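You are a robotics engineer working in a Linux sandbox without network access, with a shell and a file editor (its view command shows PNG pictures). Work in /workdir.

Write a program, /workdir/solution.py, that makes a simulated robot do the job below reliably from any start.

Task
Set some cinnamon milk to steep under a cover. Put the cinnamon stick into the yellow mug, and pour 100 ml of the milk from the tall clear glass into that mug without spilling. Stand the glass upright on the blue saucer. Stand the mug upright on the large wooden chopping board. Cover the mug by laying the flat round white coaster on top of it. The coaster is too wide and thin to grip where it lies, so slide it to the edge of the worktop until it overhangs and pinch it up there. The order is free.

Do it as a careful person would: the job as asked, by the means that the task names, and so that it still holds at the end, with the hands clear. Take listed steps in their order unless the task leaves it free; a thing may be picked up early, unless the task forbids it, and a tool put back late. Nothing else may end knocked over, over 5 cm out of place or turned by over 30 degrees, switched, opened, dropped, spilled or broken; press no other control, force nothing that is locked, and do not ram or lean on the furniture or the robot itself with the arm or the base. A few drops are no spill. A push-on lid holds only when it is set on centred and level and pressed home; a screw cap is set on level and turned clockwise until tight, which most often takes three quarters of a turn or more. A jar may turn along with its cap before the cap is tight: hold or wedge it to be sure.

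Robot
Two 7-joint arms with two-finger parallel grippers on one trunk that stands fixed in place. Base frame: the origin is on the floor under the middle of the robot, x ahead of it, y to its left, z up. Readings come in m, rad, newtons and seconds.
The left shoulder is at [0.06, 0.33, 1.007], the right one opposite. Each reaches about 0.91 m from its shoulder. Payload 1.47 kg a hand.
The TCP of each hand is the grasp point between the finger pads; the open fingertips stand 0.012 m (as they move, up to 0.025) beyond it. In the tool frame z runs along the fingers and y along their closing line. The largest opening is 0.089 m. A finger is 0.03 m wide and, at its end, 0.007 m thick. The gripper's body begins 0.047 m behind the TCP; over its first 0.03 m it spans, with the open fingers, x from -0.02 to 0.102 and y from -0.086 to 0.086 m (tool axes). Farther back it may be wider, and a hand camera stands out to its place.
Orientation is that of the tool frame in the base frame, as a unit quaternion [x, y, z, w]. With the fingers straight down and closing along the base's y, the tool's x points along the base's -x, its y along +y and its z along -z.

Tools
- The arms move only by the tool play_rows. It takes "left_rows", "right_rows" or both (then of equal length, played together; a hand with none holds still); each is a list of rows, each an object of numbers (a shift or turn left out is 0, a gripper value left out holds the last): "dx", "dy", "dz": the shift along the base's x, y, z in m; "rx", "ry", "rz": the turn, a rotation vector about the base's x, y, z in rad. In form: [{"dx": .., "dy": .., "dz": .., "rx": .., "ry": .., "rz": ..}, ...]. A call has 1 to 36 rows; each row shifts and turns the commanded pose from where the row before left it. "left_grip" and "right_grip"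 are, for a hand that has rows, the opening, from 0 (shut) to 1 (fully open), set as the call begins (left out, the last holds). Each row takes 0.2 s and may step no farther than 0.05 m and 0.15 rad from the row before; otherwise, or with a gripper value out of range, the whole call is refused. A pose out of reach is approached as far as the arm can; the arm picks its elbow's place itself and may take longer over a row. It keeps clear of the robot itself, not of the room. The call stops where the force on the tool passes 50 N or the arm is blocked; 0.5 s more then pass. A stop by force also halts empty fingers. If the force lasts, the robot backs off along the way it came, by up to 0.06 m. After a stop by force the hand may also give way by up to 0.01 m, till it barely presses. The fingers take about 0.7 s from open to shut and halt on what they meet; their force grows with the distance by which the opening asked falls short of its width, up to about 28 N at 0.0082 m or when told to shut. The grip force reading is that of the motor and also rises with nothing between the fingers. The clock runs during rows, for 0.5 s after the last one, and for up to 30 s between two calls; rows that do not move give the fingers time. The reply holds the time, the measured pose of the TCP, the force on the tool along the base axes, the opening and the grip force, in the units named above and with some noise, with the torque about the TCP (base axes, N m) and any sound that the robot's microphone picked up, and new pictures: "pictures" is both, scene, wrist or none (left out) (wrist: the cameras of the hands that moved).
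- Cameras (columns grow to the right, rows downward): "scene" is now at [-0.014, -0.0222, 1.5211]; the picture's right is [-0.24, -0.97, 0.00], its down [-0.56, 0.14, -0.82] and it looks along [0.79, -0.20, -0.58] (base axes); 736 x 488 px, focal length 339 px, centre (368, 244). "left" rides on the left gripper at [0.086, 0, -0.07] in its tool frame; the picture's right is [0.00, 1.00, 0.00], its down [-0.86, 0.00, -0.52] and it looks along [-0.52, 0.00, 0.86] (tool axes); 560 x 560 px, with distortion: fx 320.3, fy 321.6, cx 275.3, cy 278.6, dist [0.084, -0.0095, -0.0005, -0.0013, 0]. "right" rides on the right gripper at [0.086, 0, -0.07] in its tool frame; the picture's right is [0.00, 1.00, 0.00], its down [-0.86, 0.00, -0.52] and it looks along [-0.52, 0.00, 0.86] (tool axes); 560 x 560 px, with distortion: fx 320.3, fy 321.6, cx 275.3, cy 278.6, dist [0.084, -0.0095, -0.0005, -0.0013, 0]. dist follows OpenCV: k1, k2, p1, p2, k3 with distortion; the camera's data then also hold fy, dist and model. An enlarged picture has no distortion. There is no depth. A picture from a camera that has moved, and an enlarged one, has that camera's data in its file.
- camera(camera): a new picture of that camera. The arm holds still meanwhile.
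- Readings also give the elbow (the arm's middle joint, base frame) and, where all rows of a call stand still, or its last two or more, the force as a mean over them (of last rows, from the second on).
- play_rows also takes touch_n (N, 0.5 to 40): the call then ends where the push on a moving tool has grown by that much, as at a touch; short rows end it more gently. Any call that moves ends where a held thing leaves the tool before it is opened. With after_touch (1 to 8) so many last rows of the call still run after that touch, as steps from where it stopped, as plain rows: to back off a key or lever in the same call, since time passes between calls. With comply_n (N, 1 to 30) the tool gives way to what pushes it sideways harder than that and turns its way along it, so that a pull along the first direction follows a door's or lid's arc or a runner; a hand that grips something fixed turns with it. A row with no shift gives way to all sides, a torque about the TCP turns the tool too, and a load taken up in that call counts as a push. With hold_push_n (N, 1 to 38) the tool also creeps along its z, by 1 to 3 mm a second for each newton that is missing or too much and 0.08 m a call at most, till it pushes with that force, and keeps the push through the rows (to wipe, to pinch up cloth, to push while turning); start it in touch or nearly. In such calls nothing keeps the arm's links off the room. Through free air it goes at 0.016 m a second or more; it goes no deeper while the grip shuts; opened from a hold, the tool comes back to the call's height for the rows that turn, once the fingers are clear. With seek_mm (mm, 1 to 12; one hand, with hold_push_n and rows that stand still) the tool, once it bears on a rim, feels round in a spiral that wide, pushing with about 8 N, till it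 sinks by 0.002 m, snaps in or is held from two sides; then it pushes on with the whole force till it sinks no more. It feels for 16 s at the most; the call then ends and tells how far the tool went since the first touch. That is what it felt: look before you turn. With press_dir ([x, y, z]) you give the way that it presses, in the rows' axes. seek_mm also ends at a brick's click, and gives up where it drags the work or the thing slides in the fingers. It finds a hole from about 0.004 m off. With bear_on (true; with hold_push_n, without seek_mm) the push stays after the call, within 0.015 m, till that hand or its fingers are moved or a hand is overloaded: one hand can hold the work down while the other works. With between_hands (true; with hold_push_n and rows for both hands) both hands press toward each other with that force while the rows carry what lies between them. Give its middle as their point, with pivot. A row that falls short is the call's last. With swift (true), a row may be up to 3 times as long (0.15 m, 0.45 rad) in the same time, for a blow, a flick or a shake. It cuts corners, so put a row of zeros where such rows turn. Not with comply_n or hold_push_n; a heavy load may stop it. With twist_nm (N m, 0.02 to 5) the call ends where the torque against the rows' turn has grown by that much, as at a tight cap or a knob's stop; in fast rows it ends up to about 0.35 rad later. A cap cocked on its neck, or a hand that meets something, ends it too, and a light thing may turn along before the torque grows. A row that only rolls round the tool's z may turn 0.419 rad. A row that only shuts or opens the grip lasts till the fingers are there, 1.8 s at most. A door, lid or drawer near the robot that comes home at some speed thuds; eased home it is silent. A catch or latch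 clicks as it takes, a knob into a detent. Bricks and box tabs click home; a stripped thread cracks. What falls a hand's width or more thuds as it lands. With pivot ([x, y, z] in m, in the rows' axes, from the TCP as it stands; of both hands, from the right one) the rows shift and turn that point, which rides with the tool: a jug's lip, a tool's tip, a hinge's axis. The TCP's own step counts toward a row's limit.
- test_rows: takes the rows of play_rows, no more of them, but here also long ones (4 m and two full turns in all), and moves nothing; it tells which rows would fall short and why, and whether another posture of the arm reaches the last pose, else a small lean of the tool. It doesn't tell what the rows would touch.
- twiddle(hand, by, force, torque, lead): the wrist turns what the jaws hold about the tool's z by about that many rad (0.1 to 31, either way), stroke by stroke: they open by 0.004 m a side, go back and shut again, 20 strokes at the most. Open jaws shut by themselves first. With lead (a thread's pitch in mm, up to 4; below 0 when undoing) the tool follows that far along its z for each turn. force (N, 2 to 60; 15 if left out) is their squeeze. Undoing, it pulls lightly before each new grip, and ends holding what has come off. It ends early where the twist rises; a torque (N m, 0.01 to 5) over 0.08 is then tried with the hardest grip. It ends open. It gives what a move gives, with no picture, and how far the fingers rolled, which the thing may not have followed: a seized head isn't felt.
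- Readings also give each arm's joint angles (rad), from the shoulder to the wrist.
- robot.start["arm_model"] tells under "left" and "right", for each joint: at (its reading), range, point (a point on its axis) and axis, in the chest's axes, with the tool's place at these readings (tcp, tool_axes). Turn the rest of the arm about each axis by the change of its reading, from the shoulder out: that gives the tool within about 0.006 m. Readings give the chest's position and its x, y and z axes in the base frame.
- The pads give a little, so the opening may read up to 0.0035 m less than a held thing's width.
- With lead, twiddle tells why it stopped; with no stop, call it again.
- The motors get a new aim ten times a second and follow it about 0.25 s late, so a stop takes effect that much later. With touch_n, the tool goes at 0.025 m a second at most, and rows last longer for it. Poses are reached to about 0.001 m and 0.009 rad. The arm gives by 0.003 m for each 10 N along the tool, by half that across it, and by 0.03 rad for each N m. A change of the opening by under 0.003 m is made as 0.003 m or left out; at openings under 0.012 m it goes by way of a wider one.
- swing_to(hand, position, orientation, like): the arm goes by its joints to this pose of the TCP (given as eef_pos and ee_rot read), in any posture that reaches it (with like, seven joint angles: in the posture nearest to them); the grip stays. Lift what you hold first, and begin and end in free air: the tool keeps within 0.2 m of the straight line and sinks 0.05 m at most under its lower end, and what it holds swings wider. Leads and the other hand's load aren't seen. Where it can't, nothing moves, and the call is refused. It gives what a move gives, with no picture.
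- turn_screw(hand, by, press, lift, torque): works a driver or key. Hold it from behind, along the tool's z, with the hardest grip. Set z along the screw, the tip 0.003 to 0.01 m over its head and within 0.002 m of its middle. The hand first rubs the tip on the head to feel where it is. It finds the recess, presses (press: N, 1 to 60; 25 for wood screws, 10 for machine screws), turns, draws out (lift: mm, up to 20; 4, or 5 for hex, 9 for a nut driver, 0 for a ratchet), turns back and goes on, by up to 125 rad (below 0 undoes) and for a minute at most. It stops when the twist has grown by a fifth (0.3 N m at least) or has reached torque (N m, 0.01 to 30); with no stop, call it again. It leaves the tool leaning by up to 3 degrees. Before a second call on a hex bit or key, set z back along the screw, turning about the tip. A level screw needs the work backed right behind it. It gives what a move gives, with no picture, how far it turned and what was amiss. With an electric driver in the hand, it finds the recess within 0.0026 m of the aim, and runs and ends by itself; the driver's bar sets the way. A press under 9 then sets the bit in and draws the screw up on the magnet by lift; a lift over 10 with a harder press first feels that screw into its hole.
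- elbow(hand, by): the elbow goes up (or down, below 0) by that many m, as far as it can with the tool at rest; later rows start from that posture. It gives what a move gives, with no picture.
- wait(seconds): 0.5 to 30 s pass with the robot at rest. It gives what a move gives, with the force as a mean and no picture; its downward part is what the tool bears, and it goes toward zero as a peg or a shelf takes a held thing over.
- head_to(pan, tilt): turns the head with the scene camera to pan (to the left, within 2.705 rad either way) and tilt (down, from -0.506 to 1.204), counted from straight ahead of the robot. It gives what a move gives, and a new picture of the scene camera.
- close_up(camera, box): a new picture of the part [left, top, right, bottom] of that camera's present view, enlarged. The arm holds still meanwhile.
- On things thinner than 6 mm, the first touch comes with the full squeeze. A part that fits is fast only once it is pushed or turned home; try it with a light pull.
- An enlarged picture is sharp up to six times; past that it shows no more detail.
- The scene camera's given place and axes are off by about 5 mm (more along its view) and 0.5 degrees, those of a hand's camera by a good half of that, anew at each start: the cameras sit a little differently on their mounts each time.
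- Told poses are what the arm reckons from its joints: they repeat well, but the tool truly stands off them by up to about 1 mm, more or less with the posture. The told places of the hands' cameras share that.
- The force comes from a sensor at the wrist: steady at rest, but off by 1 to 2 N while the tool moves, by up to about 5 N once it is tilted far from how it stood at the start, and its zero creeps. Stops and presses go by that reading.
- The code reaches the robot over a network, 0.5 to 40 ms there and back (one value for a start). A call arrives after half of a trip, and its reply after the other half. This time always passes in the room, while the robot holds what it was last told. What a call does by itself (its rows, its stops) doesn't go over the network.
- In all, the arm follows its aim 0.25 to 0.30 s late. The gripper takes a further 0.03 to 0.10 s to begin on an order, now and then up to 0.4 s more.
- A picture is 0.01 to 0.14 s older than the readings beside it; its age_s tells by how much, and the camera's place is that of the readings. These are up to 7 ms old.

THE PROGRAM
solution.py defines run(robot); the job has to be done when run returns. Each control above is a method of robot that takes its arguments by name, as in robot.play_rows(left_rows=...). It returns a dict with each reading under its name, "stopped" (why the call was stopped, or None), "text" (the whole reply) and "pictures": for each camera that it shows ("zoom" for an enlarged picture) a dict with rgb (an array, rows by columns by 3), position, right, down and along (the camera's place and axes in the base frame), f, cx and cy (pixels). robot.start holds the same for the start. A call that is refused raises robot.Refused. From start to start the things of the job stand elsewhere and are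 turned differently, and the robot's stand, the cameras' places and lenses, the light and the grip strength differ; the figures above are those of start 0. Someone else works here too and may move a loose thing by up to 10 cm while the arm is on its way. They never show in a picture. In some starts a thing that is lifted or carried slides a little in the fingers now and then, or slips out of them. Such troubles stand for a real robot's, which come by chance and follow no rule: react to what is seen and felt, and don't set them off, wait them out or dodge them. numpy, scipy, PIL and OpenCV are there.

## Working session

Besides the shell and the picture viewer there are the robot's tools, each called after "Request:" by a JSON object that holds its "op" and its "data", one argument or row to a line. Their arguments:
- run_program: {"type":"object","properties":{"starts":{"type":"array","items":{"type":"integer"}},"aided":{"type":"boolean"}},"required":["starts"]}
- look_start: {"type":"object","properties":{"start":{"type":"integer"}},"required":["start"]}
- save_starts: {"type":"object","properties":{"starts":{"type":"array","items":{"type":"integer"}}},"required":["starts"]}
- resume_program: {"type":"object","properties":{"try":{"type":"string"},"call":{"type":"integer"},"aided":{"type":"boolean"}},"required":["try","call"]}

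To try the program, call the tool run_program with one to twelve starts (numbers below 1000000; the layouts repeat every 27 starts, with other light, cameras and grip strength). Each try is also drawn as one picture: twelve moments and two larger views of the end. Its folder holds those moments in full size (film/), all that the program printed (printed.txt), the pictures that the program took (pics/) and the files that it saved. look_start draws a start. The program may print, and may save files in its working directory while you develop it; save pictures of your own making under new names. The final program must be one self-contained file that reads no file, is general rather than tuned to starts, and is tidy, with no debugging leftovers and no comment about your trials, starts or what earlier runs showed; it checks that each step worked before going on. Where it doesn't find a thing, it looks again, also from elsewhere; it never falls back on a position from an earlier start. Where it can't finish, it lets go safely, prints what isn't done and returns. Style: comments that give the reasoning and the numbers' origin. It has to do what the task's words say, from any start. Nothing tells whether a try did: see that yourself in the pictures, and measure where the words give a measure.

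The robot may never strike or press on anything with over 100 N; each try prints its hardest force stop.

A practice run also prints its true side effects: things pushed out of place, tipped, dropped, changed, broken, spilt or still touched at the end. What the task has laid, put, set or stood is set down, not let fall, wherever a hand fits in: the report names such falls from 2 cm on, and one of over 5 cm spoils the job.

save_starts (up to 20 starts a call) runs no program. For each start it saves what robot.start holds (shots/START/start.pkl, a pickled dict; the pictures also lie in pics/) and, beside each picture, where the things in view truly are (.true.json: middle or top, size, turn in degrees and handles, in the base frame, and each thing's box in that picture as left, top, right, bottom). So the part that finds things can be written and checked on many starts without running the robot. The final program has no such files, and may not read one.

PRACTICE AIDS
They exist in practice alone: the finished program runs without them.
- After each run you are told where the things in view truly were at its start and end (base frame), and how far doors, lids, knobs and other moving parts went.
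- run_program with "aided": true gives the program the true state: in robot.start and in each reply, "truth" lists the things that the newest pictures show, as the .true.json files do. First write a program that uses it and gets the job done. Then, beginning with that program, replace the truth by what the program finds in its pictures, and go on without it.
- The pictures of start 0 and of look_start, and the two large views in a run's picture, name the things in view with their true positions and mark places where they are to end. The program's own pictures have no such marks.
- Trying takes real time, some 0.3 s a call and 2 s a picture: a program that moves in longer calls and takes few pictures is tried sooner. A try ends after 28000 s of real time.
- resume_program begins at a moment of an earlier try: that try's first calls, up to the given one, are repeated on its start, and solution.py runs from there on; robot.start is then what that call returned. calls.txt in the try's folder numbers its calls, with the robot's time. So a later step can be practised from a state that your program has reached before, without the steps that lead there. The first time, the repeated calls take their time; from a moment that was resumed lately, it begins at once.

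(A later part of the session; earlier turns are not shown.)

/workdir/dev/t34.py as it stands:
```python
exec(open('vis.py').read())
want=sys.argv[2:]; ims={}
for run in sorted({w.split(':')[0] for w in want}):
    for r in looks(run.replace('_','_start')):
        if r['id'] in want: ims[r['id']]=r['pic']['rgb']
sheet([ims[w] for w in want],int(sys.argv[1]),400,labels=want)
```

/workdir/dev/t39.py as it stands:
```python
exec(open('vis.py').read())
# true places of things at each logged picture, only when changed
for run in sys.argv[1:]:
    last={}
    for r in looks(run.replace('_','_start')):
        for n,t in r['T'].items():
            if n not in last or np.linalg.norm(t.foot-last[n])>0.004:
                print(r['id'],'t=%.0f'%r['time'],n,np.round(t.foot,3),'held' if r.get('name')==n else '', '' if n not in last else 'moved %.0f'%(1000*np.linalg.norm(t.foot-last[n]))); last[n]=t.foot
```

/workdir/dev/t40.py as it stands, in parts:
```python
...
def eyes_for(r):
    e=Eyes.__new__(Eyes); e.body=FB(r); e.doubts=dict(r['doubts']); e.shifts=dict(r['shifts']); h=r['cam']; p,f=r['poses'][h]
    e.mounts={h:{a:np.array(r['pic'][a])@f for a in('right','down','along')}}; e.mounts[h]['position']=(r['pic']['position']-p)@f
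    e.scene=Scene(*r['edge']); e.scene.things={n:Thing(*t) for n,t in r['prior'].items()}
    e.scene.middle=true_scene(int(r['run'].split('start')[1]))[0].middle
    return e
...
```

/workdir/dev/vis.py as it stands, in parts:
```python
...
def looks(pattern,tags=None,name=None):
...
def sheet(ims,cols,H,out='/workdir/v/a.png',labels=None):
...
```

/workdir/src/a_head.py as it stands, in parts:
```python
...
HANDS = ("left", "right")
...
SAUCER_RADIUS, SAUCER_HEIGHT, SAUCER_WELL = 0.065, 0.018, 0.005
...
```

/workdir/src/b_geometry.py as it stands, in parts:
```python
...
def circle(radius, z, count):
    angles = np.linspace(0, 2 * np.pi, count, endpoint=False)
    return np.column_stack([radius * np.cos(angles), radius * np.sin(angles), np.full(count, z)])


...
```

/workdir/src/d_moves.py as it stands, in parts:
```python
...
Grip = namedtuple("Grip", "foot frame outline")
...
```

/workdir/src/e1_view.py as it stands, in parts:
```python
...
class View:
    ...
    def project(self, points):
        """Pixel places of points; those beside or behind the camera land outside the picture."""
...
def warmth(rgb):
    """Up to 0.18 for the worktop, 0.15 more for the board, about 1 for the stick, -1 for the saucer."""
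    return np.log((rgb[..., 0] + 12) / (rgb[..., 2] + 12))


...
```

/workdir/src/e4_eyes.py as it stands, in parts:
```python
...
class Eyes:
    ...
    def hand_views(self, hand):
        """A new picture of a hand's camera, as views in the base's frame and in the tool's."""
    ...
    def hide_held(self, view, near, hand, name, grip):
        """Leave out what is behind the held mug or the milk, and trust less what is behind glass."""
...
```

```bash
cd /workdir; grep -v "^shift" runs/037_start138/trace.txt | cut -c1-150 | sed -n '/^tilt/,/TROUBLE/p' | head -50;  grep -v "^shift" runs/037_start136/trace.txt | cut -c1-150 | sed -n '/^tilt/,/TROUBLE/p' | head -50; cd dev; python t39.py 037_138 | grep saucer;  python t39.py 037_136 | grep saucer; cat ../src/e2_find.py
```

```text
tilt 77.0934 77.197
tilt 78.5934 78.4068 keep 49.9515 slant -28.0
PIC 34 left advance/pour_milk/pour/regard/seat/hand_views t=205.1
  seat glass 0.6625 [0.0002 0.0001 0.0002] 0.0
PIC 35 left advance/pour_milk/secure/regard/seat/hand_views t=210.7
  seat glass 0.6125 [-0.0004 -0.0001 -0.0002] 0.0
convey glass False 223.8 [0.0, 0.1, -3.2] 27.5
PIC 36 left advance/pour_milk/deliver/convey/secure/regard/seat/hand_views t=225.3
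  seat glass 0.5684 [0.0003 0.0001 0.0002] 0.0
convey glass False 231.1 [-0.1, 0.1, -3.0] 27.8
PIC 37 left advance/pour_milk/deliver/convey/secure/regard/seat/hand_views t=231.1
  seat glass 0.5696 [-0.0004 -0.0001 -0.0002] 0.0
PIC 38 left advance/pour_milk/deliver/moved/look_at/hand_views t=231.1
  sight saucer 0.6312 0.0024 [0.5394 0.4645 0.    ] 0.91
convey glass False 233.8 [-0.2, 0.4, -3.3] 27.6
PIC 39 left advance/pour_milk/deliver/convey/secure/regard/seat/hand_views t=233.8
  seat glass 0.5955 [ 0.0002  0.     -0.0001] 0.0
PIC 40 left advance/pour_milk/deliver/moved/look_at/hand_views t=233.8
  sight saucer 0.6161 0.0024 [0.5493 0.4333 0.    ] 0.91
convey glass False 236.4 [-0.1, 0.4, -3.1] 27.4
PIC 41 left advance/pour_milk/deliver/convey/secure/regard/seat/hand_views t=236.4
  seat glass 0.6402 [-0. -0.  0.] 0.0
PIC 42 left advance/pour_milk/deliver/moved/look_at/hand_views t=236.4
  sight saucer 0.2722 0.0025 [0.5912 0.4088 0.    ] 0.91
PIC 43 scene advance/pour_milk/deliver/moved/look_at/head_views t=237.8
PIC 44 zoom advance/pour_milk/deliver/moved/look_at t=237.8
  sight saucer 0.5093 0.0245 [0.5359 0.5063 0.    ] 0.91
TROUBLE Trouble('the saucer does not stay where it is seen') 237.8 
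tilt 78.034 78.3909
tilt 79.534 79.3906 keep 42.7845 slant 28.0
PIC 38 left advance/pour_milk/pour/regard/seat/hand_views t=231.7
  seat glass 0.6414 [-0.0001 -0.     -0.    ] 0.0
PIC 39 left advance/pour_milk/secure/regard/seat/hand_views t=237.4
  seat glass 0.7265 [-0.0001 -0.     -0.    ] 0.0
convey glass False 260.1 [0.8, 0.0, -3.1] 27.8
PIC 40 left advance/pour_milk/deliver/convey/secure/regard/seat/hand_views t=261.6
  seat glass 0.7024 [ 0. -0.  0.] 0.0
convey glass False 267.4 [1.1, 0.1, -3.3] 27.4
PIC 41 left advance/pour_milk/deliver/convey/secure/regard/seat/hand_views t=267.4
  seat glass 0.6676 [ 0.0002 -0.      0.0002] 0.0
PIC 42 left advance/pour_milk/deliver/moved/look_at/hand_views t=267.4
  sight saucer 0.6958 0.0023 [0.5521 0.5772 0.    ] 0.91
stood glass [ 0.0001 -0.0004  0.0001] [0.9, 0.0, -0.9]
PIC 43 left advance/pour_milk/deliver/stand/find/look_at/hand_views t=276.9
  sight glass 0.6651 0.0038 [0.5461 0.565  0.    ] 0.915
  sight saucer 0.6527 0.003 [0.5444 0.5672 0.    ] 0.91
PIC 44 left advance/pour_milk/deliver/stand/gauge/gauge/hand_views t=276.9
gauge 51.0077 0.7563
STEP pour_milk 279.2
begin left 3.1904 [ 0.2449 -0.2909 -0.1033  2.1957 -1.32    1.2971  1.8354] 1
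PIC 45 left advance/pour_milk/pick_vessel/reach/look_round/hand_views t=284.7
  sight saucer 0.7297 0.0034 [0.5441 0.5671 0.    ] 0.91
  sight glass 0.7966 0.0029 [0.5459 0.5646 0.    ] 0.915
PIC 46 left advance/pour_milk/pick_vessel/reach/find/look_at/hand_views t=288.9
  sight glass 0.6703 0.0038 [0.5459 0.5657 0.    ] 0.915
  sight saucer 0.6468 0.0029 [0.5443 0.5675 0.    ] 0.91
PIC 47 left advance/pour_milk/pick_vessel/gauge/gauge/hand_views t=288.9
gauge 50.3443 0.7775
grip glass 0.0592 28.0
PIC 48 left advance/pour_milk/pick_vessel/regard/seat/hand_views t=297.6
  seat glass 0.7183 [-0.0016  0.0003 -0.0003] 0.0
PIC 49 left advance/pour_milk/pick_vessel/secure/regard/seat/hand_views t=299.0
  seat glass 0.718 [ 0. -0. -0.] 0.0
convey glass False 327.9 [0.4, 0.0, -3.1] 28.0
PIC 50 left advance/pour_milk/convey/unshifted/secure/regard/seat/hand_views t=327.9
  seat glass 0.7701 [-0.  0. -0.] 0.0
PIC 51 left advance/pour_milk/moved/look_at/hand_views t=327.9
  sight mug 0.3151 0.0032 [ 0.6131 -0.0399  0.    ] 0.928
PIC 52 scene advance/pour_milk/moved/look_at/head_views t=329.3
PIC 53 zoom advance/pour_milk/moved/look_at t=329.3
  sight mug 0.6217 0.0232 [ 0.6223 -0.0412  0.    ] 0.928
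PIC 54 left advance/pour_milk/pour/unshifted/secure/regard/seat/hand_views t=335.9
  seat glass 0.6083 [ 0.0001  0.     -0.    ] 0.0
PIC 55 left advance/pour_milk/pour/moved/look_at/hand_views t=335.9
  sight mug 0.7551 0.0017 [ 0.6179 -0.0402  0.    ] 0.928
tilt 78.034 77.8141
tilt 79.534 79.7032 keep 42.7845 slant 28.0
PIC 56 left advance/pour_milk/pour/regard/seat/hand_views t=348.2
037_138:1 t=10 saucer [0.533 0.497 0.91 ]  
037_136:1 t=12 saucer [0.544 0.568 0.91 ]  
# ---------------------------------------------------------------------------------------------
# Finding things that stand or lie on the worktop
# ---------------------------------------------------------------------------------------------

def correlate(image, kernel):
    return cv2.filter2D(image.astype(np.float32), -1, kernel.astype(np.float32),
                        borderType=cv2.BORDER_CONSTANT)


def polar_grid(radius, cell):
    steps = np.arange(-int(radius / cell) - 4, int(radius / cell) + 5) * cell
    return np.hypot(steps[:, None], steps), np.arctan2(steps, steps[:, None])


def ring_match(slopes, covered, radius, cell, rising=False, arc=None):
    """For each cell, how well edges run round it at a radius: 1 is perfect, 0 is chance.

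    With "rising" the channel has to grow outward there; otherwise any step or line counts.
    "arc" limits the match to the half that faces that direction.
    """
    distance, angle = polar_grid(radius, cell)
    weight = np.exp(-0.5 * ((distance - radius) / max(cell, 0.001)) ** 2)
    if arc is not None:
        weight *= np.cos(angle - arc) > 0
    weight /= weight.sum()
    a, b = slopes[..., 0], slopes[..., 1]
    if not rising:
        a, b, angle = a * a - b * b, 2 * a * b, 2 * angle
    match = correlate(a, weight * np.cos(angle)) + correlate(b, weight * np.sin(angle))
    # A ring that is partly out of view is judged by the rest, if that is most of it.
    return match / np.maximum(correlate(covered, weight), 0.6)


def band_mean(image, covered, inner, outer, cell):
    """For each cell, the image's mean between two radii round it."""
    distance, _ = polar_grid(outer, cell)
    band = (distance >= inner) & (distance <= outer)
    band = band / band.sum()
    return correlate(image * covered, band) / np.maximum(correlate(covered, band), 0.4)


def saucer_match(view, patch, z):
    rgb, covered = patch.seen_in(view, z + SAUCER_HEIGHT - 0.001)
    rim = ring_match(edges(warmth(rgb), covered, 0.06), covered, SAUCER_RADIUS, patch.cell, rising=True)
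    return rim * ramp(band_mean(warmth(rgb) < -0.35, covered, 0.04, 0.06, patch.cell), 0.15, 0.4)


def saucer_glimpse(view, patch, z):
    """For when the hand hides its rim: the disc that takes in all that is blue and nothing white."""
    rgb, covered = patch.seen_in(view, z + SAUCER_HEIGHT - 0.004)
    blue = covered & (warmth(rgb) < -0.3)
    # White that is seen through the glass may be the milk's gleam on its wall.
    plain = view.sample(view.clear, view.project(patch.points + UP * (z + SAUCER_HEIGHT - 0.004))) > 0.9
    white = plain & is_light(rgb) & (warmth(rgb) > -0.1)
    disc = polar_grid(SAUCER_RADIUS, patch.cell)[0] < SAUCER_RADIUS
    return correlate(1.0 * blue - white, disc) / max(blue.sum(), 0.1 * disc.sum())


def yellow_ring(rgb, covered, radius, cell):
    """For each cell, how much more yellow it is just outside a radius than within."""
    return (band_mean(yellowness(rgb), covered, radius, radius + 0.004, cell)
            - band_mean(yellowness(rgb), covered, 0, radius - 0.005, cell))


def mug_match(view, patch, z):
    """The mug is white inside, so its rim is a yellow ring whichever way one looks at it."""
    rgb, covered = patch.seen_in(view, z + MUG_HEIGHT)
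    inner = ring_match(edges(yellowness(rgb), covered, 0.03), covered, MUG_INNER, patch.cell, rising=True)
    return inner * ramp(yellow_ring(rgb, covered, MUG_INNER, patch.cell), 0.04, 0.16)


def coaster_match(view, patch, z):
    """White on white, the coaster shows only by the thin shade beyond the edge of its top."""
    rgb, covered = patch.seen_in(view, z + COASTER_HEIGHT)
    slopes = edges(-lightness(rgb), covered, 0.003)
    edge, within = (0.7 * ring_match(slopes, covered, radius, patch.cell)
                    + 0.3 * ring_match(slopes, covered, radius, patch.cell, rising=True)
                    for radius in (COASTER_RADIUS, COASTER_RADIUS - 0.008))
    pale = (np.abs(warmth(rgb)) < 0.3) & is_light(rgb)
    return (edge - np.maximum(within, 0)) * ramp(band_mean(pale, covered, 0, 0.06, patch.cell), 0.45, 0.7)


def glass_match(view, patch, z):
    """The clear glass shows by the colourless ring of its rim and by the near half of its foot."""
    rgb, covered = patch.seen_in(view, z + GLASS_HEIGHT)
    rim = ring_match(edges(lightness(rgb), covered, 0.004), covered, GLASS_BORE[1], patch.cell)
    rim *= ramp(yellow_ring(rgb, covered, GLASS_BORE[1], patch.cell), 0.35, 0.15)
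    rgb, covered = patch.seen_in(view, z + 0.001)
    foot = ring_match(edges(lightness(rgb), covered, 0.004), covered, GLASS_BORE[0], patch.cell,
                      arc=bearing(view.position - patch.middle) - patch.yaw)
    return 0.7 * rim + 0.3 * foot


def peak(match, patch):
    """The place and value of a map's highest point, between the cells."""
    row, column = np.unravel_index(np.argmax(match), match.shape)
    around = np.s_[max(row - 2, 0):row + 3, max(column - 2, 0):column + 3]
    weight = np.maximum(match[around] - 0.8 * match[row, column], 0) + 1e-9
    return np.average(patch.points[around], axis=(0, 1), weights=weight), float(match[row, column])


# Each finder returns the best candidate as (place, yaw, score). "handicap" is taken off the score
# in each cell: much where the thing cannot be, a little away from where it was last seen.

def find_round(match, view, patch, z, handicap, _):
    place, score = peak(match(view, patch, z) - handicap, patch)
    return place, 0.0, score


def find_mug(view, patch, z, handicap, known_yaw):
    """The handle is where its line shows yellow outside the body, or else hidden by the body."""
    place, score = peak(mug_match(view, patch, z) - handicap, patch)
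    foot, yaws = at_height(place, z), np.arange(-180, 180, 2) * DEG
    yellow = blurred(np.minimum(view.rgb[..., 0], view.rgb[..., 1]) - view.rgb[..., 2], 0.7)
    full = np.median(view.sample(yellow, view.project(foot + circle(MUG_INNER + 0.002, MUG_HEIGHT, 40))))
    body = view.silhouette(foot + np.vstack([circle(MUG_RADIUS + 0.002, MUG_HEIGHT, 20),
                                             circle(MUG_RADIUS - 0.002, 0.0, 20)]))
    pixels = view.project(foot + np.array([[heading(yaw) * reach + UP * height
                                            for reach, height in HANDLE_LINE] for yaw in yaws]))
    votes = (ramp(view.sample(yellow, pixels), 0.55 * full, 0.95 * full + 1) - 0.4) * view.shows(pixels)
    votes = (votes * (1 - view.sample(body, pixels))).sum(1)
    if known_yaw is not None:
        votes += 0.3 * np.exp(5 * (np.cos(yaws - known_yaw) - 1))
    votes = sum(np.roll(votes, step) for step in range(-3, 4))
    return place, float(yaws[np.argmax(votes)]), score


def find_stick(view, patch, z, handicap, _):
    """A brown streak of the right size on light ground, darker than the board's grain."""
    rgb, covered = patch.seen_in(view, z + STICK_HEIGHT * 0.6)
    count, labels, boxes, _ = cv2.connectedComponentsWithStats((is_brown(rgb) & covered).astype(np.uint8))
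    light, level, best = is_light(rgb), lightness(rgb), (patch.middle, 0.0, 0.0)
    for label in range(1, count):
        if 0.4 < boxes[label, cv2.CC_STAT_AREA] * patch.cell ** 2 / (STICK_LENGTH * STICK_WIDTH) < 2.2:
            blob = labels == label
            points = patch.points[blob]
            axes = np.linalg.svd(points - points.mean(0), full_matrices=False)[2]
            low, high = (points @ axes.T).min(0), (points @ axes.T).max(0)
            fringe = (cv2.dilate(blob.astype(np.uint8), np.ones((13, 13))) > 0) & ~blob
            score = (ramp(abs(high[0] - low[0] - STICK_LENGTH), 0.018, 0.006) * ramp(high[1] - low[1], 0.03, 0.02)
                     * ramp(level[fringe].mean() - level[blob].mean(), 0.2, 0.4)
                     * light[fringe].mean() - handicap[blob].mean())
            if score > best[2]:
                best = (low + high) / 2 @ axes, bearing(axes[0]), float(score)
    return best


def find_board(view, patch, z, handicap, known_yaw):
    """The rectangle that takes in all the light wood and none of the white top, even if part is hidden."""
    rgb, covered = patch.seen_in(view, z + BOARD_HEIGHT * 0.7)
    warm = warmth(rgb)
    light = covered & is_light(rgb) & (warm > -0.15)
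    if light.sum() < 50:
        return patch.middle, 0.0, 0.0
    # The least warm of the light cells tell the worktop's tint under this light and camera.
    excess = warm - min(np.percentile(warm[light], 20), 0.18)
    kinds = (2 * ramp(excess, 0.05, 0.12) - 1) * light * (excess < 0.5)
    distance, angle = polar_grid(np.hypot(*BOARD_SIZE) / 2, patch.cell)
    # Three tenths of the board have to be in view for a full score.
    enough = max(np.maximum(kinds, 0).sum(), 0.3 * np.prod(BOARD_SIZE) / patch.cell ** 2)

    def best_at(yaw):
        spans = distance * np.abs([np.cos(angle + patch.yaw - yaw), np.sin(angle + patch.yaw - yaw)])
        inside = np.prod([ramp(size / 2 - span, -patch.cell / 2, patch.cell / 2)
                          for size, span in zip(BOARD_SIZE, spans)], axis=0)
        place, score = peak(correlate(kinds, inside) / enough - handicap, patch)
        turned = 0.0 if known_yaw is None else abs(np.sin(yaw - known_yaw))
        return place, yaw, score - 0.3 * turned

    best = max(map(best_at, (known_yaw or 0.0) + np.arange(-90, 90, 10) * DEG), key=lambda found: found[2])
    return max(map(best_at, best[1] + np.arange(-6, 7) * DEG), key=lambda found: found[2])


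# For each thing: its finder, the cell to work in, its height, and the least score that is believed,
# halfway between its own and that of other things. A change of less than "slack" is not believed.
Finder = namedtuple("Finder", "find cell height least slack", defaults=(0.0,))
FINDERS = {"board": Finder(find_board, 0.005, BOARD_HEIGHT, 0.5),
           "saucer": Finder(partial(find_round, saucer_match), 0.0015, SAUCER_HEIGHT, 0.35),
           "mug": Finder(find_mug, 0.0012, MUG_HEIGHT, 0.4),
           "glass": Finder(partial(find_round, glass_match), 0.0012, GLASS_HEIGHT, 0.5),
           "coaster": Finder(partial(find_round, coaster_match), 0.0012, COASTER_HEIGHT, 0.33),
           "stick": Finder(find_stick, 0.0012, STICK_HEIGHT, 0.5)}

# Finders for looking past a held thing. The mug hides the board's corners; the glass bends the
# mug's outline by up to 0.013, and hides all but a sliver of the saucer.
PAST_HELD = {("mug", "board"): FINDERS["board"]._replace(slack=0.04),
             ("glass", "mug"): FINDERS["mug"]._replace(slack=0.016),
             ("glass", "saucer"): Finder(partial(find_round, saucer_glimpse), 0.002, SAUCER_HEIGHT, 0.5, 0.02)}


def corners_in(view, board):
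    """How many of the board's corners are in view; it takes three to place it."""
    corners = np.array([(x, y, 0) for x in (-0.5, 0.5) for y in (-0.5, 0.5)]) * (*BOARD_SIZE, 0)
    return view.shows(view.project(board.foot + corners @ turn(UP * board.yaw).T)).sum()


def stick_shows_in(view, mug):
    """Whether a square centimetre of brown is seen through the mug's mouth."""
    patch = Patch(mug, 0.0, (MUG_INNER, MUG_INNER), 0.001)
    rgb, covered = patch.seen_in(view, mug[2] + MUG_HEIGHT)
    within = flat(patch.points - mug) < MUG_INNER - 0.003
    return (is_brown(rgb) & covered & within).sum() * patch.cell ** 2 > 0.0001


def worktop_middle(views, patch):
    """The place along the edge round which the most of the white top shows over the dark cupboards."""
    votes = 0
    for view in views:
        rgb, covered = patch.seen_in(view, TOP - TOP_THICKNESS)
        before, _, behind = (part.mean(0) for part in np.array_split(lightness(rgb), 3))
        votes += np.where(behind - before > 0.6, 1, -1) * covered.all(0)
    sums = np.convolve(votes, np.ones(int(TOP_WIDTH / patch.cell)), "same")
    return float(patch.points[0, sums == sums.max()].mean(0) @ heading(patch.yaw + np.pi / 2))


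def front_edge(view, z, patch, facings):
    """The longest straight line with light behind it and dark before it: (facing, distance, length)."""
    rgb, covered = patch.seen_in(view, z)
    slopes = edges(lightness(rgb), covered, 0.15)
    strong = (slopes ** 2).sum(-1) > 0.1
    slopes, points = slopes[strong] @ turn(UP * patch.yaw)[:2, :2].T, patch.points[strong]
    best = (0.0, 0.0, 0.0)
    for facing in facings:
        votes = np.maximum(slopes @ heading(facing)[:2], 0) ** 6
        distances = points @ heading(facing)
        sums, bins = np.histogram(distances, np.arange(0.2, 0.9, patch.cell), weights=votes)
        sums = np.convolve(sums, (0.25, 0.5, 0.25), "same")
        near = np.abs(distances - bins[np.argmax(sums)] - patch.cell / 2) < 2.5 * patch.cell
        if sums.max() * patch.cell > best[2]:
            best = facing, float(np.average(distances[near], weights=votes[near])), sums.max() * patch.cell
    return best
```

```bash
cd /workdir; grep -v "^shift" runs/037_start136/trace.txt | cut -c1-150 | sed -n '/^PIC 56/,$p' | grep -v "seat\|head_views\|zoom" | head -60; cd dev; python t34.py 4 037_138:38 037_138:40 037_138:42 037_136:42; cat t40.py
```

```text
convey glass False 377.8 [0.7, -0.1, -3.1] 28.2
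convey glass False 385.2 [0.8, 0.0, -3.2] 27.9
PIC 60 left advance/pour_milk/deliver/moved/look_at/hand_views t=385.2
  sight saucer 0.7592 0.0023 [0.5541 0.5831 0.    ] 0.91
convey glass False 387.4 [0.6, -0.3, -3.3] 28.1
PIC 62 left advance/pour_milk/deliver/moved/look_at/hand_views t=387.4
  sight saucer 0.6341 0.0023 [0.5641 0.603  0.    ] 0.91
convey glass False 389.7 [0.9, -0.2, -3.4] 28.5
PIC 64 left advance/pour_milk/deliver/moved/look_at/hand_views t=389.7
  sight saucer 0.6234 0.0023 [0.574  0.6209 0.    ] 0.91
TROUBLE Trouble('the saucer does not stay where it is seen') 389.7 
convey glass False 395.3 [0.7, 0.0, -3.5] 27.9
TROUBLE Trouble('the glass met something on its way down') 
convey glass False 404.4 [0.9, 0.0, -3.3] 27.5
stood glass [ 0.     -0.0003 -0.0012] [1.0, -0.2, -0.7]
PIC 69 left clear_hands/put_down/stand/find/look_at/hand_views t=414.4
  sight glass 0.7525 0.0037 [0.5276 0.4663 0.    ] 0.91
  sight saucer 0.5691 0.0042 [0.5437 0.5645 0.    ] 0.91
PIC 70 left clear_hands/put_down/stand/gauge/gauge/hand_views t=414.4
gauge 43.0948 0.6483
middle 0.36
  sight board 0.9046 0.0252 [ 0.7233 -0.08    0.    ] 0.91
  sight board 0.8225 0.0248 [ 0.7185 -0.0802  0.    ] 0.91
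  sight board 0.7673 0.025 [ 0.7181 -0.0848  0.    ] 0.91
  sight board 0.7823 0.0255 [ 0.7179 -0.0851  0.    ] 0.91
  sight saucer -0.7214 0.0215 [ 0.4739 -0.444   0.    ] 0.91
  sight saucer -0.08 0.0187 [ 0.4589 -0.2495  0.    ] 0.91
  sight saucer -0.0516 0.0247 [0.5444 0.4985 0.    ] 0.91
  sight saucer 0.8682 0.0256 [0.5444 0.566  0.    ] 0.91
  sight mug -0.6859 0.026 [ 0.59  -0.456  0.   ] 0.91
  sight mug 0.8874 0.023 [ 0.6222 -0.0393  0.    ] 0.928
  sight mug 0.8789 0.0231 [ 0.6193 -0.0412  0.    ] 0.928
  sight mug -0.08 0.0197 [0.4592 0.3012 0.    ] 0.91
  sight glass -0.775 0.0222 [ 0.4988 -0.3492  0.    ] 0.91
  sight glass 0.2434 0.0205 [0.5226 0.0102 0.    ] 0.928
  sight glass 0.7089 0.0264 [0.5329 0.47   0.    ] 0.91
  sight glass 0.7195 0.0255 [0.5301 0.4669 0.    ] 0.91
  sight coaster -0.7971 0.0248 [ 0.6644 -0.3312  0.    ] 0.91
  sight coaster 0.1291 0.0202 [ 0.555  -0.1307  0.    ] 0.928
  sight coaster 0.4995 0.0214 [0.5913 0.1938 0.    ] 0.91
  sight coaster 0.1284 0.0323 [0.5059 0.8491 0.    ] 0.91
  sight stick 0.0 0.0302 [ 0.6884 -0.6     0.    ] 0.91
  sight stick 0.0 0.0243 [ 0.6884 -0.2     0.    ] 0.91
  sight stick 0.0 0.0243 [0.6884 0.2    0.    ] 0.91
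  sight stick 0.0 0.0302 [0.6884 0.6    0.    ] 0.91
PIC 79 scene survey/survey t=432.8
begin left 0.1025 [-0.4892  0.1334  0.8177  1.6813  0.8013  0.792  -1.2148] 1
PIC 80 left survey/look_out/look_round/hand_views t=437.3
  sight board 0.7488 0.0038 [ 0.7136 -0.0914  0.    ] 0.91
  sight saucer 0.1311 0.0055 [ 0.7781 -0.239   0.    ] 0.928
  sight mug 0.8846 0.003 [ 0.6185 -0.0415  0.    ] 0.928
  sight glass 0.2701 0.0025 [0.5716 0.0482 0.    ] 0.928
  sight coaster 0.0879 0.0034 [0.6778 0.1461 0.    ] 0.91
begin left 0.0842 [-0.9821 -0.6568 -0.0615  2.3381  0.9061  1.1219 -1.3831] 1
PIC 81 left survey/look_out/look_round/hand_views t=444.8
  sight saucer 0.8891 0.0038 [0.5434 0.5669 0.    ] 0.91
  sight glass 0.7376 0.0037 [0.5278 0.4684 0.    ] 0.91
  sight coaster 0.4939 0.007 [0.5906 0.194  0.    ] 0.91
STEP glass_to_saucer 444.8
begin left 1.0944 [-1.0532 -0.4397  0.0708  2.3202  1.2875  1.4025 -1.8421] 1
# replay the logged "moved" looks
exec(open('vis.py').read())
import re
class FB:
    def __init__(s,r): s.r=r
    def picture(s,h): return s.r['pic']
    def width(s,h): return s.r['widths'][h]
    def pose(s,h): return s.r['poses'][h]
def eyes_for(r):
    e=Eyes.__new__(Eyes); e.body=FB(r); e.doubts=dict(r['doubts']); e.shifts=dict(r['shifts']); h=r['cam']; p,f=r['poses'][h]
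    e.mounts={h:{a:np.array(r['pic'][a])@f for a in('right','down','along')}}; e.mounts[h]['position']=(r['pic']['position']-p)@f
    e.scene=Scene(*r['edge']); e.scene.things={n:Thing(*t) for n,t in r['prior'].items()}
    e.scene.middle=true_scene(int(r['run'].split('start')[1]))[0].middle
    return e
if __name__=='__main__':
  out=[]
  def trace(*a):
    if a[0]=='  sight': out.append(a)
  for pat in sys.argv[1:]:
    milk={}
    for r in looks(pat):
        if 'moved' not in r['stack'] or r['cam'] not in HANDS: continue
        if r['run'] not in milk:
            g=re.findall(r'^gauge (\S+) (\S+)',open('../runs/'+r['run']+'/trace.txt').read(),re.M); milk[r['run']]=next((float(a) for a,b in g if float(b)>.48),160)
        e=eyes_for(r); held=r['name']; tgt={'mug':'board','stick':'mug','coaster':'mug','glass':'saucer' if 'deliver' in r['stack'] else 'mug'}[held]
        e.scene.milk=milk[r['run']]-(100 if tgt=='saucer' else 0)
        class NoHead(Exception): pass
        def hv(p): raise NoHead
        e.head_views=hv; out.clear(); before=e.scene.things[tgt].foot
        try: ch=e.look_at(r['cam'],tgt,(held,Grip(*r['grip'])))
        except NoHead: ch=None
        t=r['T'].get(tgt); a=out[0]
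        print(r['id'],held,'->',tgt,'knee' if 'pour' in r['stack'] else '','score %.2f'%a[2],'raw err %s'%(t and round(1000*flat(a[4]-t.foot))),'prior err %s'%(t and round(1000*flat(before-t.foot))),'change',ch if ch is None else round(1000*ch))
```

View /workdir/v/a.png

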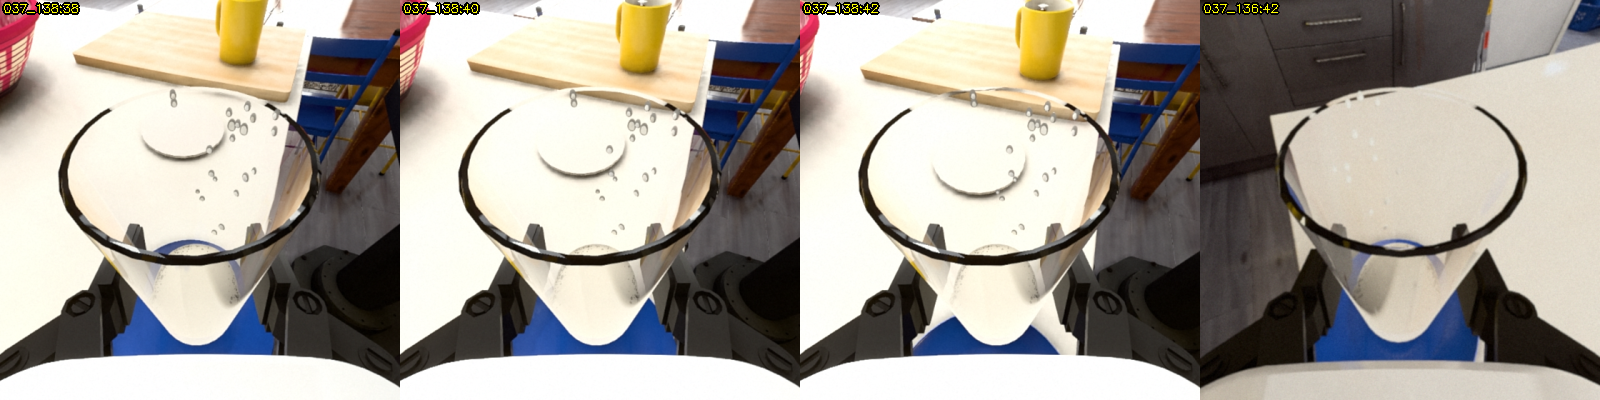

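```bash
cd /workdir/dev; export OMP_NUM_THREADS=1; cat ../src/e1_view.py; cat > t63.py <<'EOF'
exec(open('t40.py').read().split("if __name__")[0])
ims=[];lab=[]
for pat,k in (('037_start138',38),('037_start136',42),('037_start136',60),('037_start133',None),('037_start139',None),('037_start140',None),('036_start128',None),('036_start129',None)):
    for r in looks(pat):
        if 'moved' in r['stack'] and 'deliver' in r['stack'] and r['name']=='glass' and r['cam'] in HANDS and (k is None or r['id'].endswith(':%d'%k)):
            e=eyes_for(r); e.scene.milk=50; view,near=e.hand_views(r['cam']); e.hide_held(view,near,r['cam'],'glass',Grip(*r['grip']))
            im=view.rgb*(0.45+0.55*view.clear[...,None]); im=np.ascontiguousarray(im.astype(np.uint8))
            for p in view.project(r['T']['saucer'].foot+circle(SAUCER_RADIUS,0.016,60)): cv2.circle(im,tuple(int(x) for x in p),1,(255,0,0),-1)
            ims.append(im[280:,100:460]); lab.append(r['id']); break
sheet(ims,4,300,labels=lab)
EOF
python t63.py
```

```text
# ---------------------------------------------------------------------------------------------
# Pictures
# ---------------------------------------------------------------------------------------------

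class View:
    """A picture with its camera's place and lens; the shift corrects the place, in camera axes."""

    def __init__(self, picture, shift=(0.0, 0.0, 0.0)):
        self.rgb = picture["rgb"].astype(np.float32)
        self.axes = np.array([picture["right"], picture["down"], picture["along"]], float)
        self.position = np.array(picture["position"], float) + shift @ self.axes
        self.focal = np.array([picture["f"], picture.get("fy", picture["f"])], float)
        self.centre = np.array([picture["cx"], picture["cy"]], float)
        self.distortion = picture.get("dist", (0.0,) * 5)
        self.clear = np.pad(np.ones(np.subtract(self.rgb.shape[:2], 6), np.float32), 3)
        self.error = 0.006, 0.01        # of the camera's place and axes, as told for the head's

    def project(self, points):
        """Pixel places of points; those beside or behind the camera land outside the picture."""
        local = (points - self.position) @ self.axes.T
        x, y = np.moveaxis(np.clip(local[..., :2] / np.maximum(local[..., 2:], 1e-6), -1.7, 1.7), -1, 0)
        k1, k2, p1, p2, k3 = self.distortion
        r = x * x + y * y
        gain = 1 + r * (k1 + r * (k2 + r * k3))
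        return self.centre + self.focal * np.stack([x * gain + 2 * p1 * x * y + p2 * (r + 2 * x * x),
                                                    y * gain + 2 * p2 * x * y + p1 * (r + 2 * y * y)], -1)

    def sample(self, image, pixels):
        """Values of an image at a one- or two-dimensional array of pixel places."""
        # The camera's data count from the picture's corner, OpenCV from the first pixel's middle.
        places = (pixels - 0.5).astype(np.float32).reshape(-1, pixels.shape[-2], 2)
        values = cv2.remap(image, places, None, cv2.INTER_LINEAR, borderMode=cv2.BORDER_REPLICATE)
        return values.reshape(pixels.shape[:-1] + image.shape[2:])

    def shows(self, pixels):
        return self.sample(self.clear, pixels) > 0.5

    def silhouette(self, points):
        """The pixels that a convex body with these points would cover."""
        hull = cv2.convexHull(np.round(self.project(points)).astype(np.int32))
        return cv2.fillConvexPoly(np.zeros_like(self.clear), hull, 1.0)

    def hide(self, balls):
        """Leave out of account whatever is seen behind these spheres."""
        for ball in balls:
            way = ball[:3] - self.position
            if way @ self.axes[2] > ball[3]:
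                across = np.linalg.svd(way[None])[2][[1, 2, 0]]
                self.clear *= 1 - self.silhouette(ball[:3] + circle(ball[3], 0.0, 12) @ across)


class Patch:
    """A level grid of points, onto which pictures are laid as if seen from straight above."""

    def __init__(self, middle, yaw, half_sizes, cell):
        self.middle, self.yaw, self.cell = at_height(middle, 0.0), yaw, cell
        along, across = (np.arange(-int(half / cell), int(half / cell) + 1) * cell for half in half_sizes)
        self.points = (self.middle + along[:, None, None] * heading(yaw)
                       + across[None, :, None] * heading(yaw + np.pi / 2))

    def seen_in(self, view, z):
        """The picture on this grid at a height, and which cells the picture covers."""
        pixels = view.project(self.points + UP * z)
        # Where a cell spans several pixels, they are averaged first.
        span = self.cell * view.focal[0] / np.linalg.norm(self.middle + UP * z - view.position)
        return view.sample(blurred(view.rgb, max(0.5, 0.4 * span)), pixels), view.shows(pixels)


def blurred(image, sigma):
    return cv2.GaussianBlur(image, (0, 0), sigma)


def ramp(values, low, high):
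    return np.clip((values - low) / (high - low), 0, 1)


# Colours are compared as logarithms of ratios, which the light's strength does not change.
# The 12 added to each keeps the grain of dark parts from counting as colour.

def lightness(rgb):
    return np.log(rgb.mean(-1) + 12)


def yellowness(rgb):
    """Up to 0.1 for the worktop, about 0.2 for the board, and 0.3 to 1.5 for the mug."""
    return np.maximum(np.log((np.minimum(rgb[..., 0], rgb[..., 1]) + 12) / (rgb[..., 2] + 12)), 0)


def warmth(rgb):
    """Up to 0.18 for the worktop, 0.15 more for the board, about 1 for the stick, -1 for the saucer."""
    return np.log((rgb[..., 0] + 12) / (rgb[..., 2] + 12))


def is_light(rgb):
    """Half as bright as the worktop or more; the worktop is the brightest tenth of any picture."""
    grey = rgb.mean(-1)
    return grey > 0.5 * max(np.percentile(grey, 90), 150)


def is_brown(rgb):
    """Red over green over blue, unlike the mug (red equals green) and crimson (blue over green)."""
    return (np.log((rgb[..., 0] + 12) / (rgb[..., 1] + 12)) > 0.25) & (yellowness(rgb) > 0.2)


def edges(channel, covered, faintest):
    """Slopes down and across an image, scaled so that any edge well above the grain has length one."""
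    slopes = np.stack(np.gradient(blurred(channel, 0.8)), -1) * covered[..., None]
    squares = (slopes ** 2).sum(-1)
    grain = max(faintest, 2 * np.sqrt(np.median(squares[covered]))) if covered.any() else faintest
    return (slopes / np.sqrt(squares + grain ** 2)[..., None]).astype(np.float32)
```

View /workdir/v/a.png

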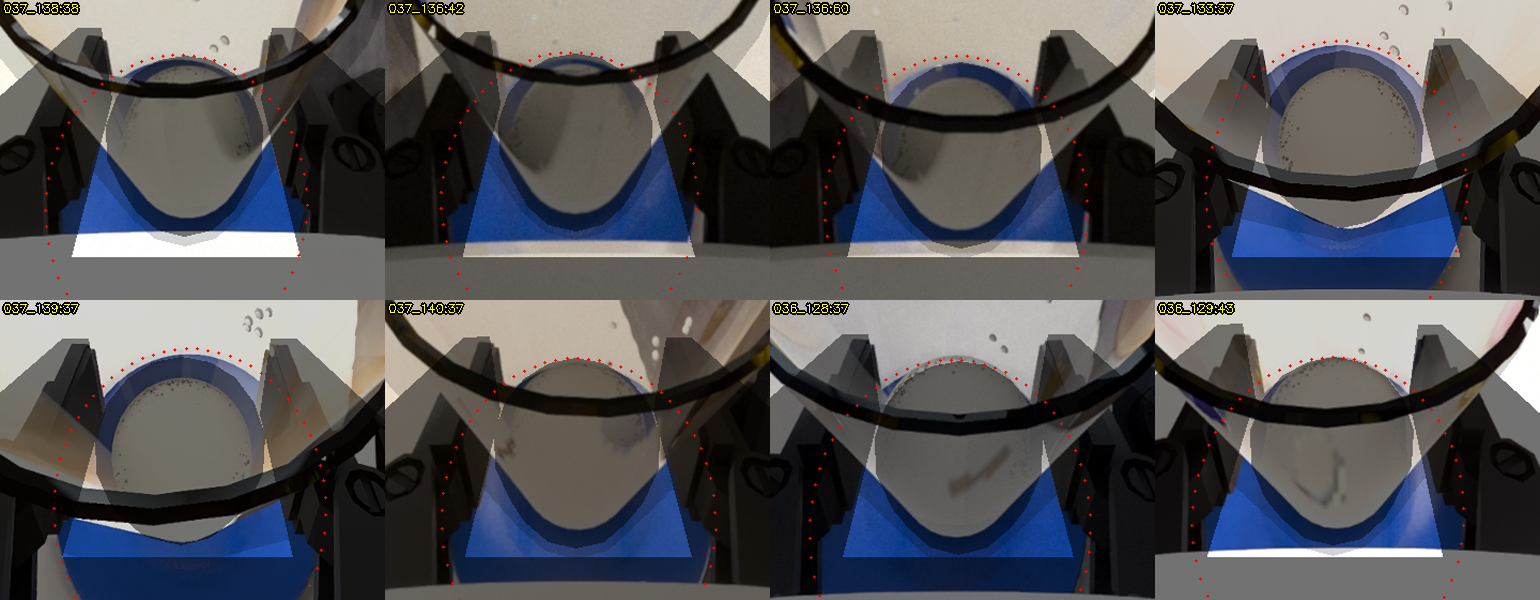

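```bash
cd /workdir/dev; export OMP_NUM_THREADS=1; cat > t64.py <<'EOF'
exec(open('t40.py').read().split("if __name__")[0])
rays=[]
for r in looks('03[2-7]_start*'):
    if 'moved' in r['stack'] and 'deliver' in r['stack'] and r['name']=='glass' and r['cam'] in HANDS:
        if rays and rays[-1][0]==r['run']: continue
        e=eyes_for(r); view,near=e.hand_views(r['cam'])
        c=int(near.project(np.array([[0.0,0,-0.05]]))[0,0])
        col=near.rgb[:,c-25:c+25].mean(1); w=warmth(col)
        if w[-3]<-0.3: rays.append((r['run'],None)); continue
        k=559
        while w[k]>-0.3 and k>470: k-=1
        if k==470: rays.append((r['run'],None)); continue
        # ray through row k+1
        zs=np.linspace(-0.12,0.0,2401); P=np.stack([np.full_like(zs,0.03),0*zs,zs],1)
        z=zs[np.argmin(abs(near.project(P)[:,1]-(k+1)))]
        rays.append((r['run'],(near.position,np.array([0.03,0,z]))))
        print(r['run'],k,near.position.round(4),near.axes[2].round(3),round(z,4),near.focal.round(0),near.centre.round(0))
R=[x for _,x in rays if x]
for x in np.arange(0.0,0.07,0.005):
    z=[a[2]+(x-a[0])/(b[0]-a[0])*(b[2]-a[2]) for a,b in R]; print(round(x,3),np.mean(z).round(4),np.std(z).round(4),np.min(z).round(4),np.max(z).round(4))
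EOF
python t64.py | tail -60
```

```text
032_start11 539 [ 0.0874  0.0008 -0.0683] [-0.516  0.001  0.856] -0.0462 [320. 322.] [275. 279.]
032_start15 556 [ 0.0857 -0.0025 -0.0665] [-0.517  0.001  0.856] -0.047 [320. 322.] [275. 279.]
032_start16 531 [ 0.0845 -0.0036 -0.0687] [-0.518 -0.002  0.855] -0.047 [320. 322.] [275. 279.]
032_start5 534 [ 0.0873  0.0002 -0.0694] [-0.517  0.     0.856] -0.0468 [320. 322.] [275. 279.]
032_start6 527 [ 0.0888  0.0003 -0.0701] [-0.516 -0.001  0.856] -0.046 [320. 322.] [275. 279.]
033_start1 535 [ 0.0881  0.0007 -0.0705] [-0.516 -0.001  0.856] -0.0477 [320. 322.] [275. 279.]
033_start2 549 [ 0.0903  0.0008 -0.0685] [-0.515 -0.002  0.857] -0.0463 [320. 322.] [275. 279.]
033_start20 534 [ 0.0856 -0.0002 -0.0686] [-0.516  0.     0.857] -0.0466 [320. 322.] [275. 279.]
033_start23 550 [ 0.0852 -0.0016 -0.0669] [-0.517  0.002  0.856] -0.0468 [320. 322.] [275. 279.]
033_start24 541 [ 0.0849  0.0014 -0.0681] [-0.52  -0.     0.854] -0.0475 [320. 322.] [275. 279.]
033_start25 512 [ 0.0833  0.0027 -0.0704] [-0.516 -0.002  0.856] -0.0468 [320. 322.] [275. 279.]
033_start3 525 [ 0.0876 -0.0003 -0.0704] [-0.518  0.002  0.855] -0.0468 [320. 322.] [275. 279.]
033_start4 540 [ 0.0851  0.0008 -0.0678] [-0.519 -0.     0.854] -0.0469 [320. 322.] [275. 279.]
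034_start108 549 [ 0.0868  0.0025 -0.0697] [-0.517 -0.001  0.856] -0.0489 [320. 322.] [275. 279.]
034_start109 551 [ 0.082  -0.0046 -0.065 ] [-0.517  0.     0.856] -0.0462 [320. 322.] [275. 279.]
034_start110 522 [ 0.085  -0.0023 -0.0696] [-0.516 -0.     0.857] -0.0464 [320. 322.] [275. 279.]
034_start112 550 [ 0.0848  0.0039 -0.0675] [-0.517  0.     0.856] -0.0476 [320. 322.] [275. 279.]
034_start115 533 [ 0.0894 -0.0006 -0.0709] [-0.518  0.001  0.855] -0.0475 [320. 322.] [275. 279.]
034_start116 549 [ 0.0855 -0.0016 -0.0664] [-0.517  0.     0.856] -0.0461 [320. 322.] [275. 279.]
034_start120 538 [ 0.0886 -0.0026 -0.0695] [-0.517  0.002  0.856] -0.0468 [320. 322.] [275. 279.]
034_start127 551 [ 0.0823 -0.001  -0.0657] [-0.517  0.     0.856] -0.0468 [320. 322.] [275. 279.]
036_start116 549 [ 0.085 -0.002 -0.067] [-0.516  0.001  0.856] -0.0469 [320. 322.] [275. 279.]
036_start121 551 [ 0.088  -0.0019 -0.0677] [-0.518 -0.002  0.855] -0.0468 [320. 322.] [275. 279.]
036_start122 552 [ 0.0834  0.0008 -0.0662] [-0.516 -0.     0.856] -0.047 [320. 322.] [275. 279.]
036_start123 514 [ 0.0887 -0.0006 -0.0728] [-0.519 -0.001  0.855] -0.0474 [320. 322.] [275. 279.]
036_start124 532 [ 0.084   0.0002 -0.0682] [-0.518 -0.001  0.855] -0.0468 [320. 322.] [275. 279.]
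036_start128 551 [ 0.0825 -0.0001 -0.0658] [-0.516  0.001  0.857] -0.0468 [320. 322.] [275. 279.]
036_start129 510 [ 0.0835  0.0044 -0.0727] [-0.516 -0.002  0.857] -0.0488 [320. 322.] [275. 279.]
037_start131 546 [ 0.0814 -0.0011 -0.0646] [-0.518  0.002  0.856] -0.0456 [320. 322.] [275. 279.]
037_start132 515 [ 0.0878 -0.0025 -0.0724] [-0.517  0.001  0.856] -0.0472 [320. 322.] [275. 279.]
037_start133 549 [ 0.0864 -0.0009 -0.068 ] [-0.518  0.001  0.855] -0.0475 [320. 322.] [275. 279.]
037_start134 513 [ 0.0846  0.0021 -0.0707] [-0.519  0.001  0.855] -0.0468 [320. 322.] [275. 279.]
037_start135 526 [ 0.0872  0.0026 -0.0727] [-0.518 -0.001  0.856] -0.0493 [320. 322.] [275. 279.]
037_start136 503 [ 0.0867 -0.0014 -0.073 ] [-0.516 -0.     0.856] -0.0468 [320. 322.] [275. 279.]
037_start138 495 [ 0.0872  0.0002 -0.0756] [-0.516  0.001  0.856] -0.048 [320. 322.] [275. 279.]
037_start140 541 [ 0.0851 -0.0015 -0.0673] [-0.517  0.     0.856] -0.0464 [320. 322.] [275. 279.]
0.0 -0.0352 0.0011 -0.0379 -0.0329
0.005 -0.0372 0.001 -0.0397 -0.0352
0.01 -0.0392 0.0009 -0.0416 -0.0375
0.015 -0.0411 0.0008 -0.0434 -0.0398
0.02 -0.0431 0.0008 -0.0452 -0.0418
0.025 -0.0451 0.0008 -0.0472 -0.0437
0.03 -0.047 0.0008 -0.0493 -0.0456
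0.035 -0.049 0.0008 -0.0514 -0.0474
0.04 -0.0509 0.0009 -0.0534 -0.0493
0.045 -0.0529 0.001 -0.0555 -0.0511
0.05 -0.0549 0.0011 -0.0577 -0.053
0.055 -0.0568 0.0013 -0.06 -0.0548
0.06 -0.0588 0.0014 -0.0624 -0.0567
0.065 -0.0608 0.0015 -0.0649 -0.0585
0.07 -0.0627 0.0017 -0.0673 -0.0604
```

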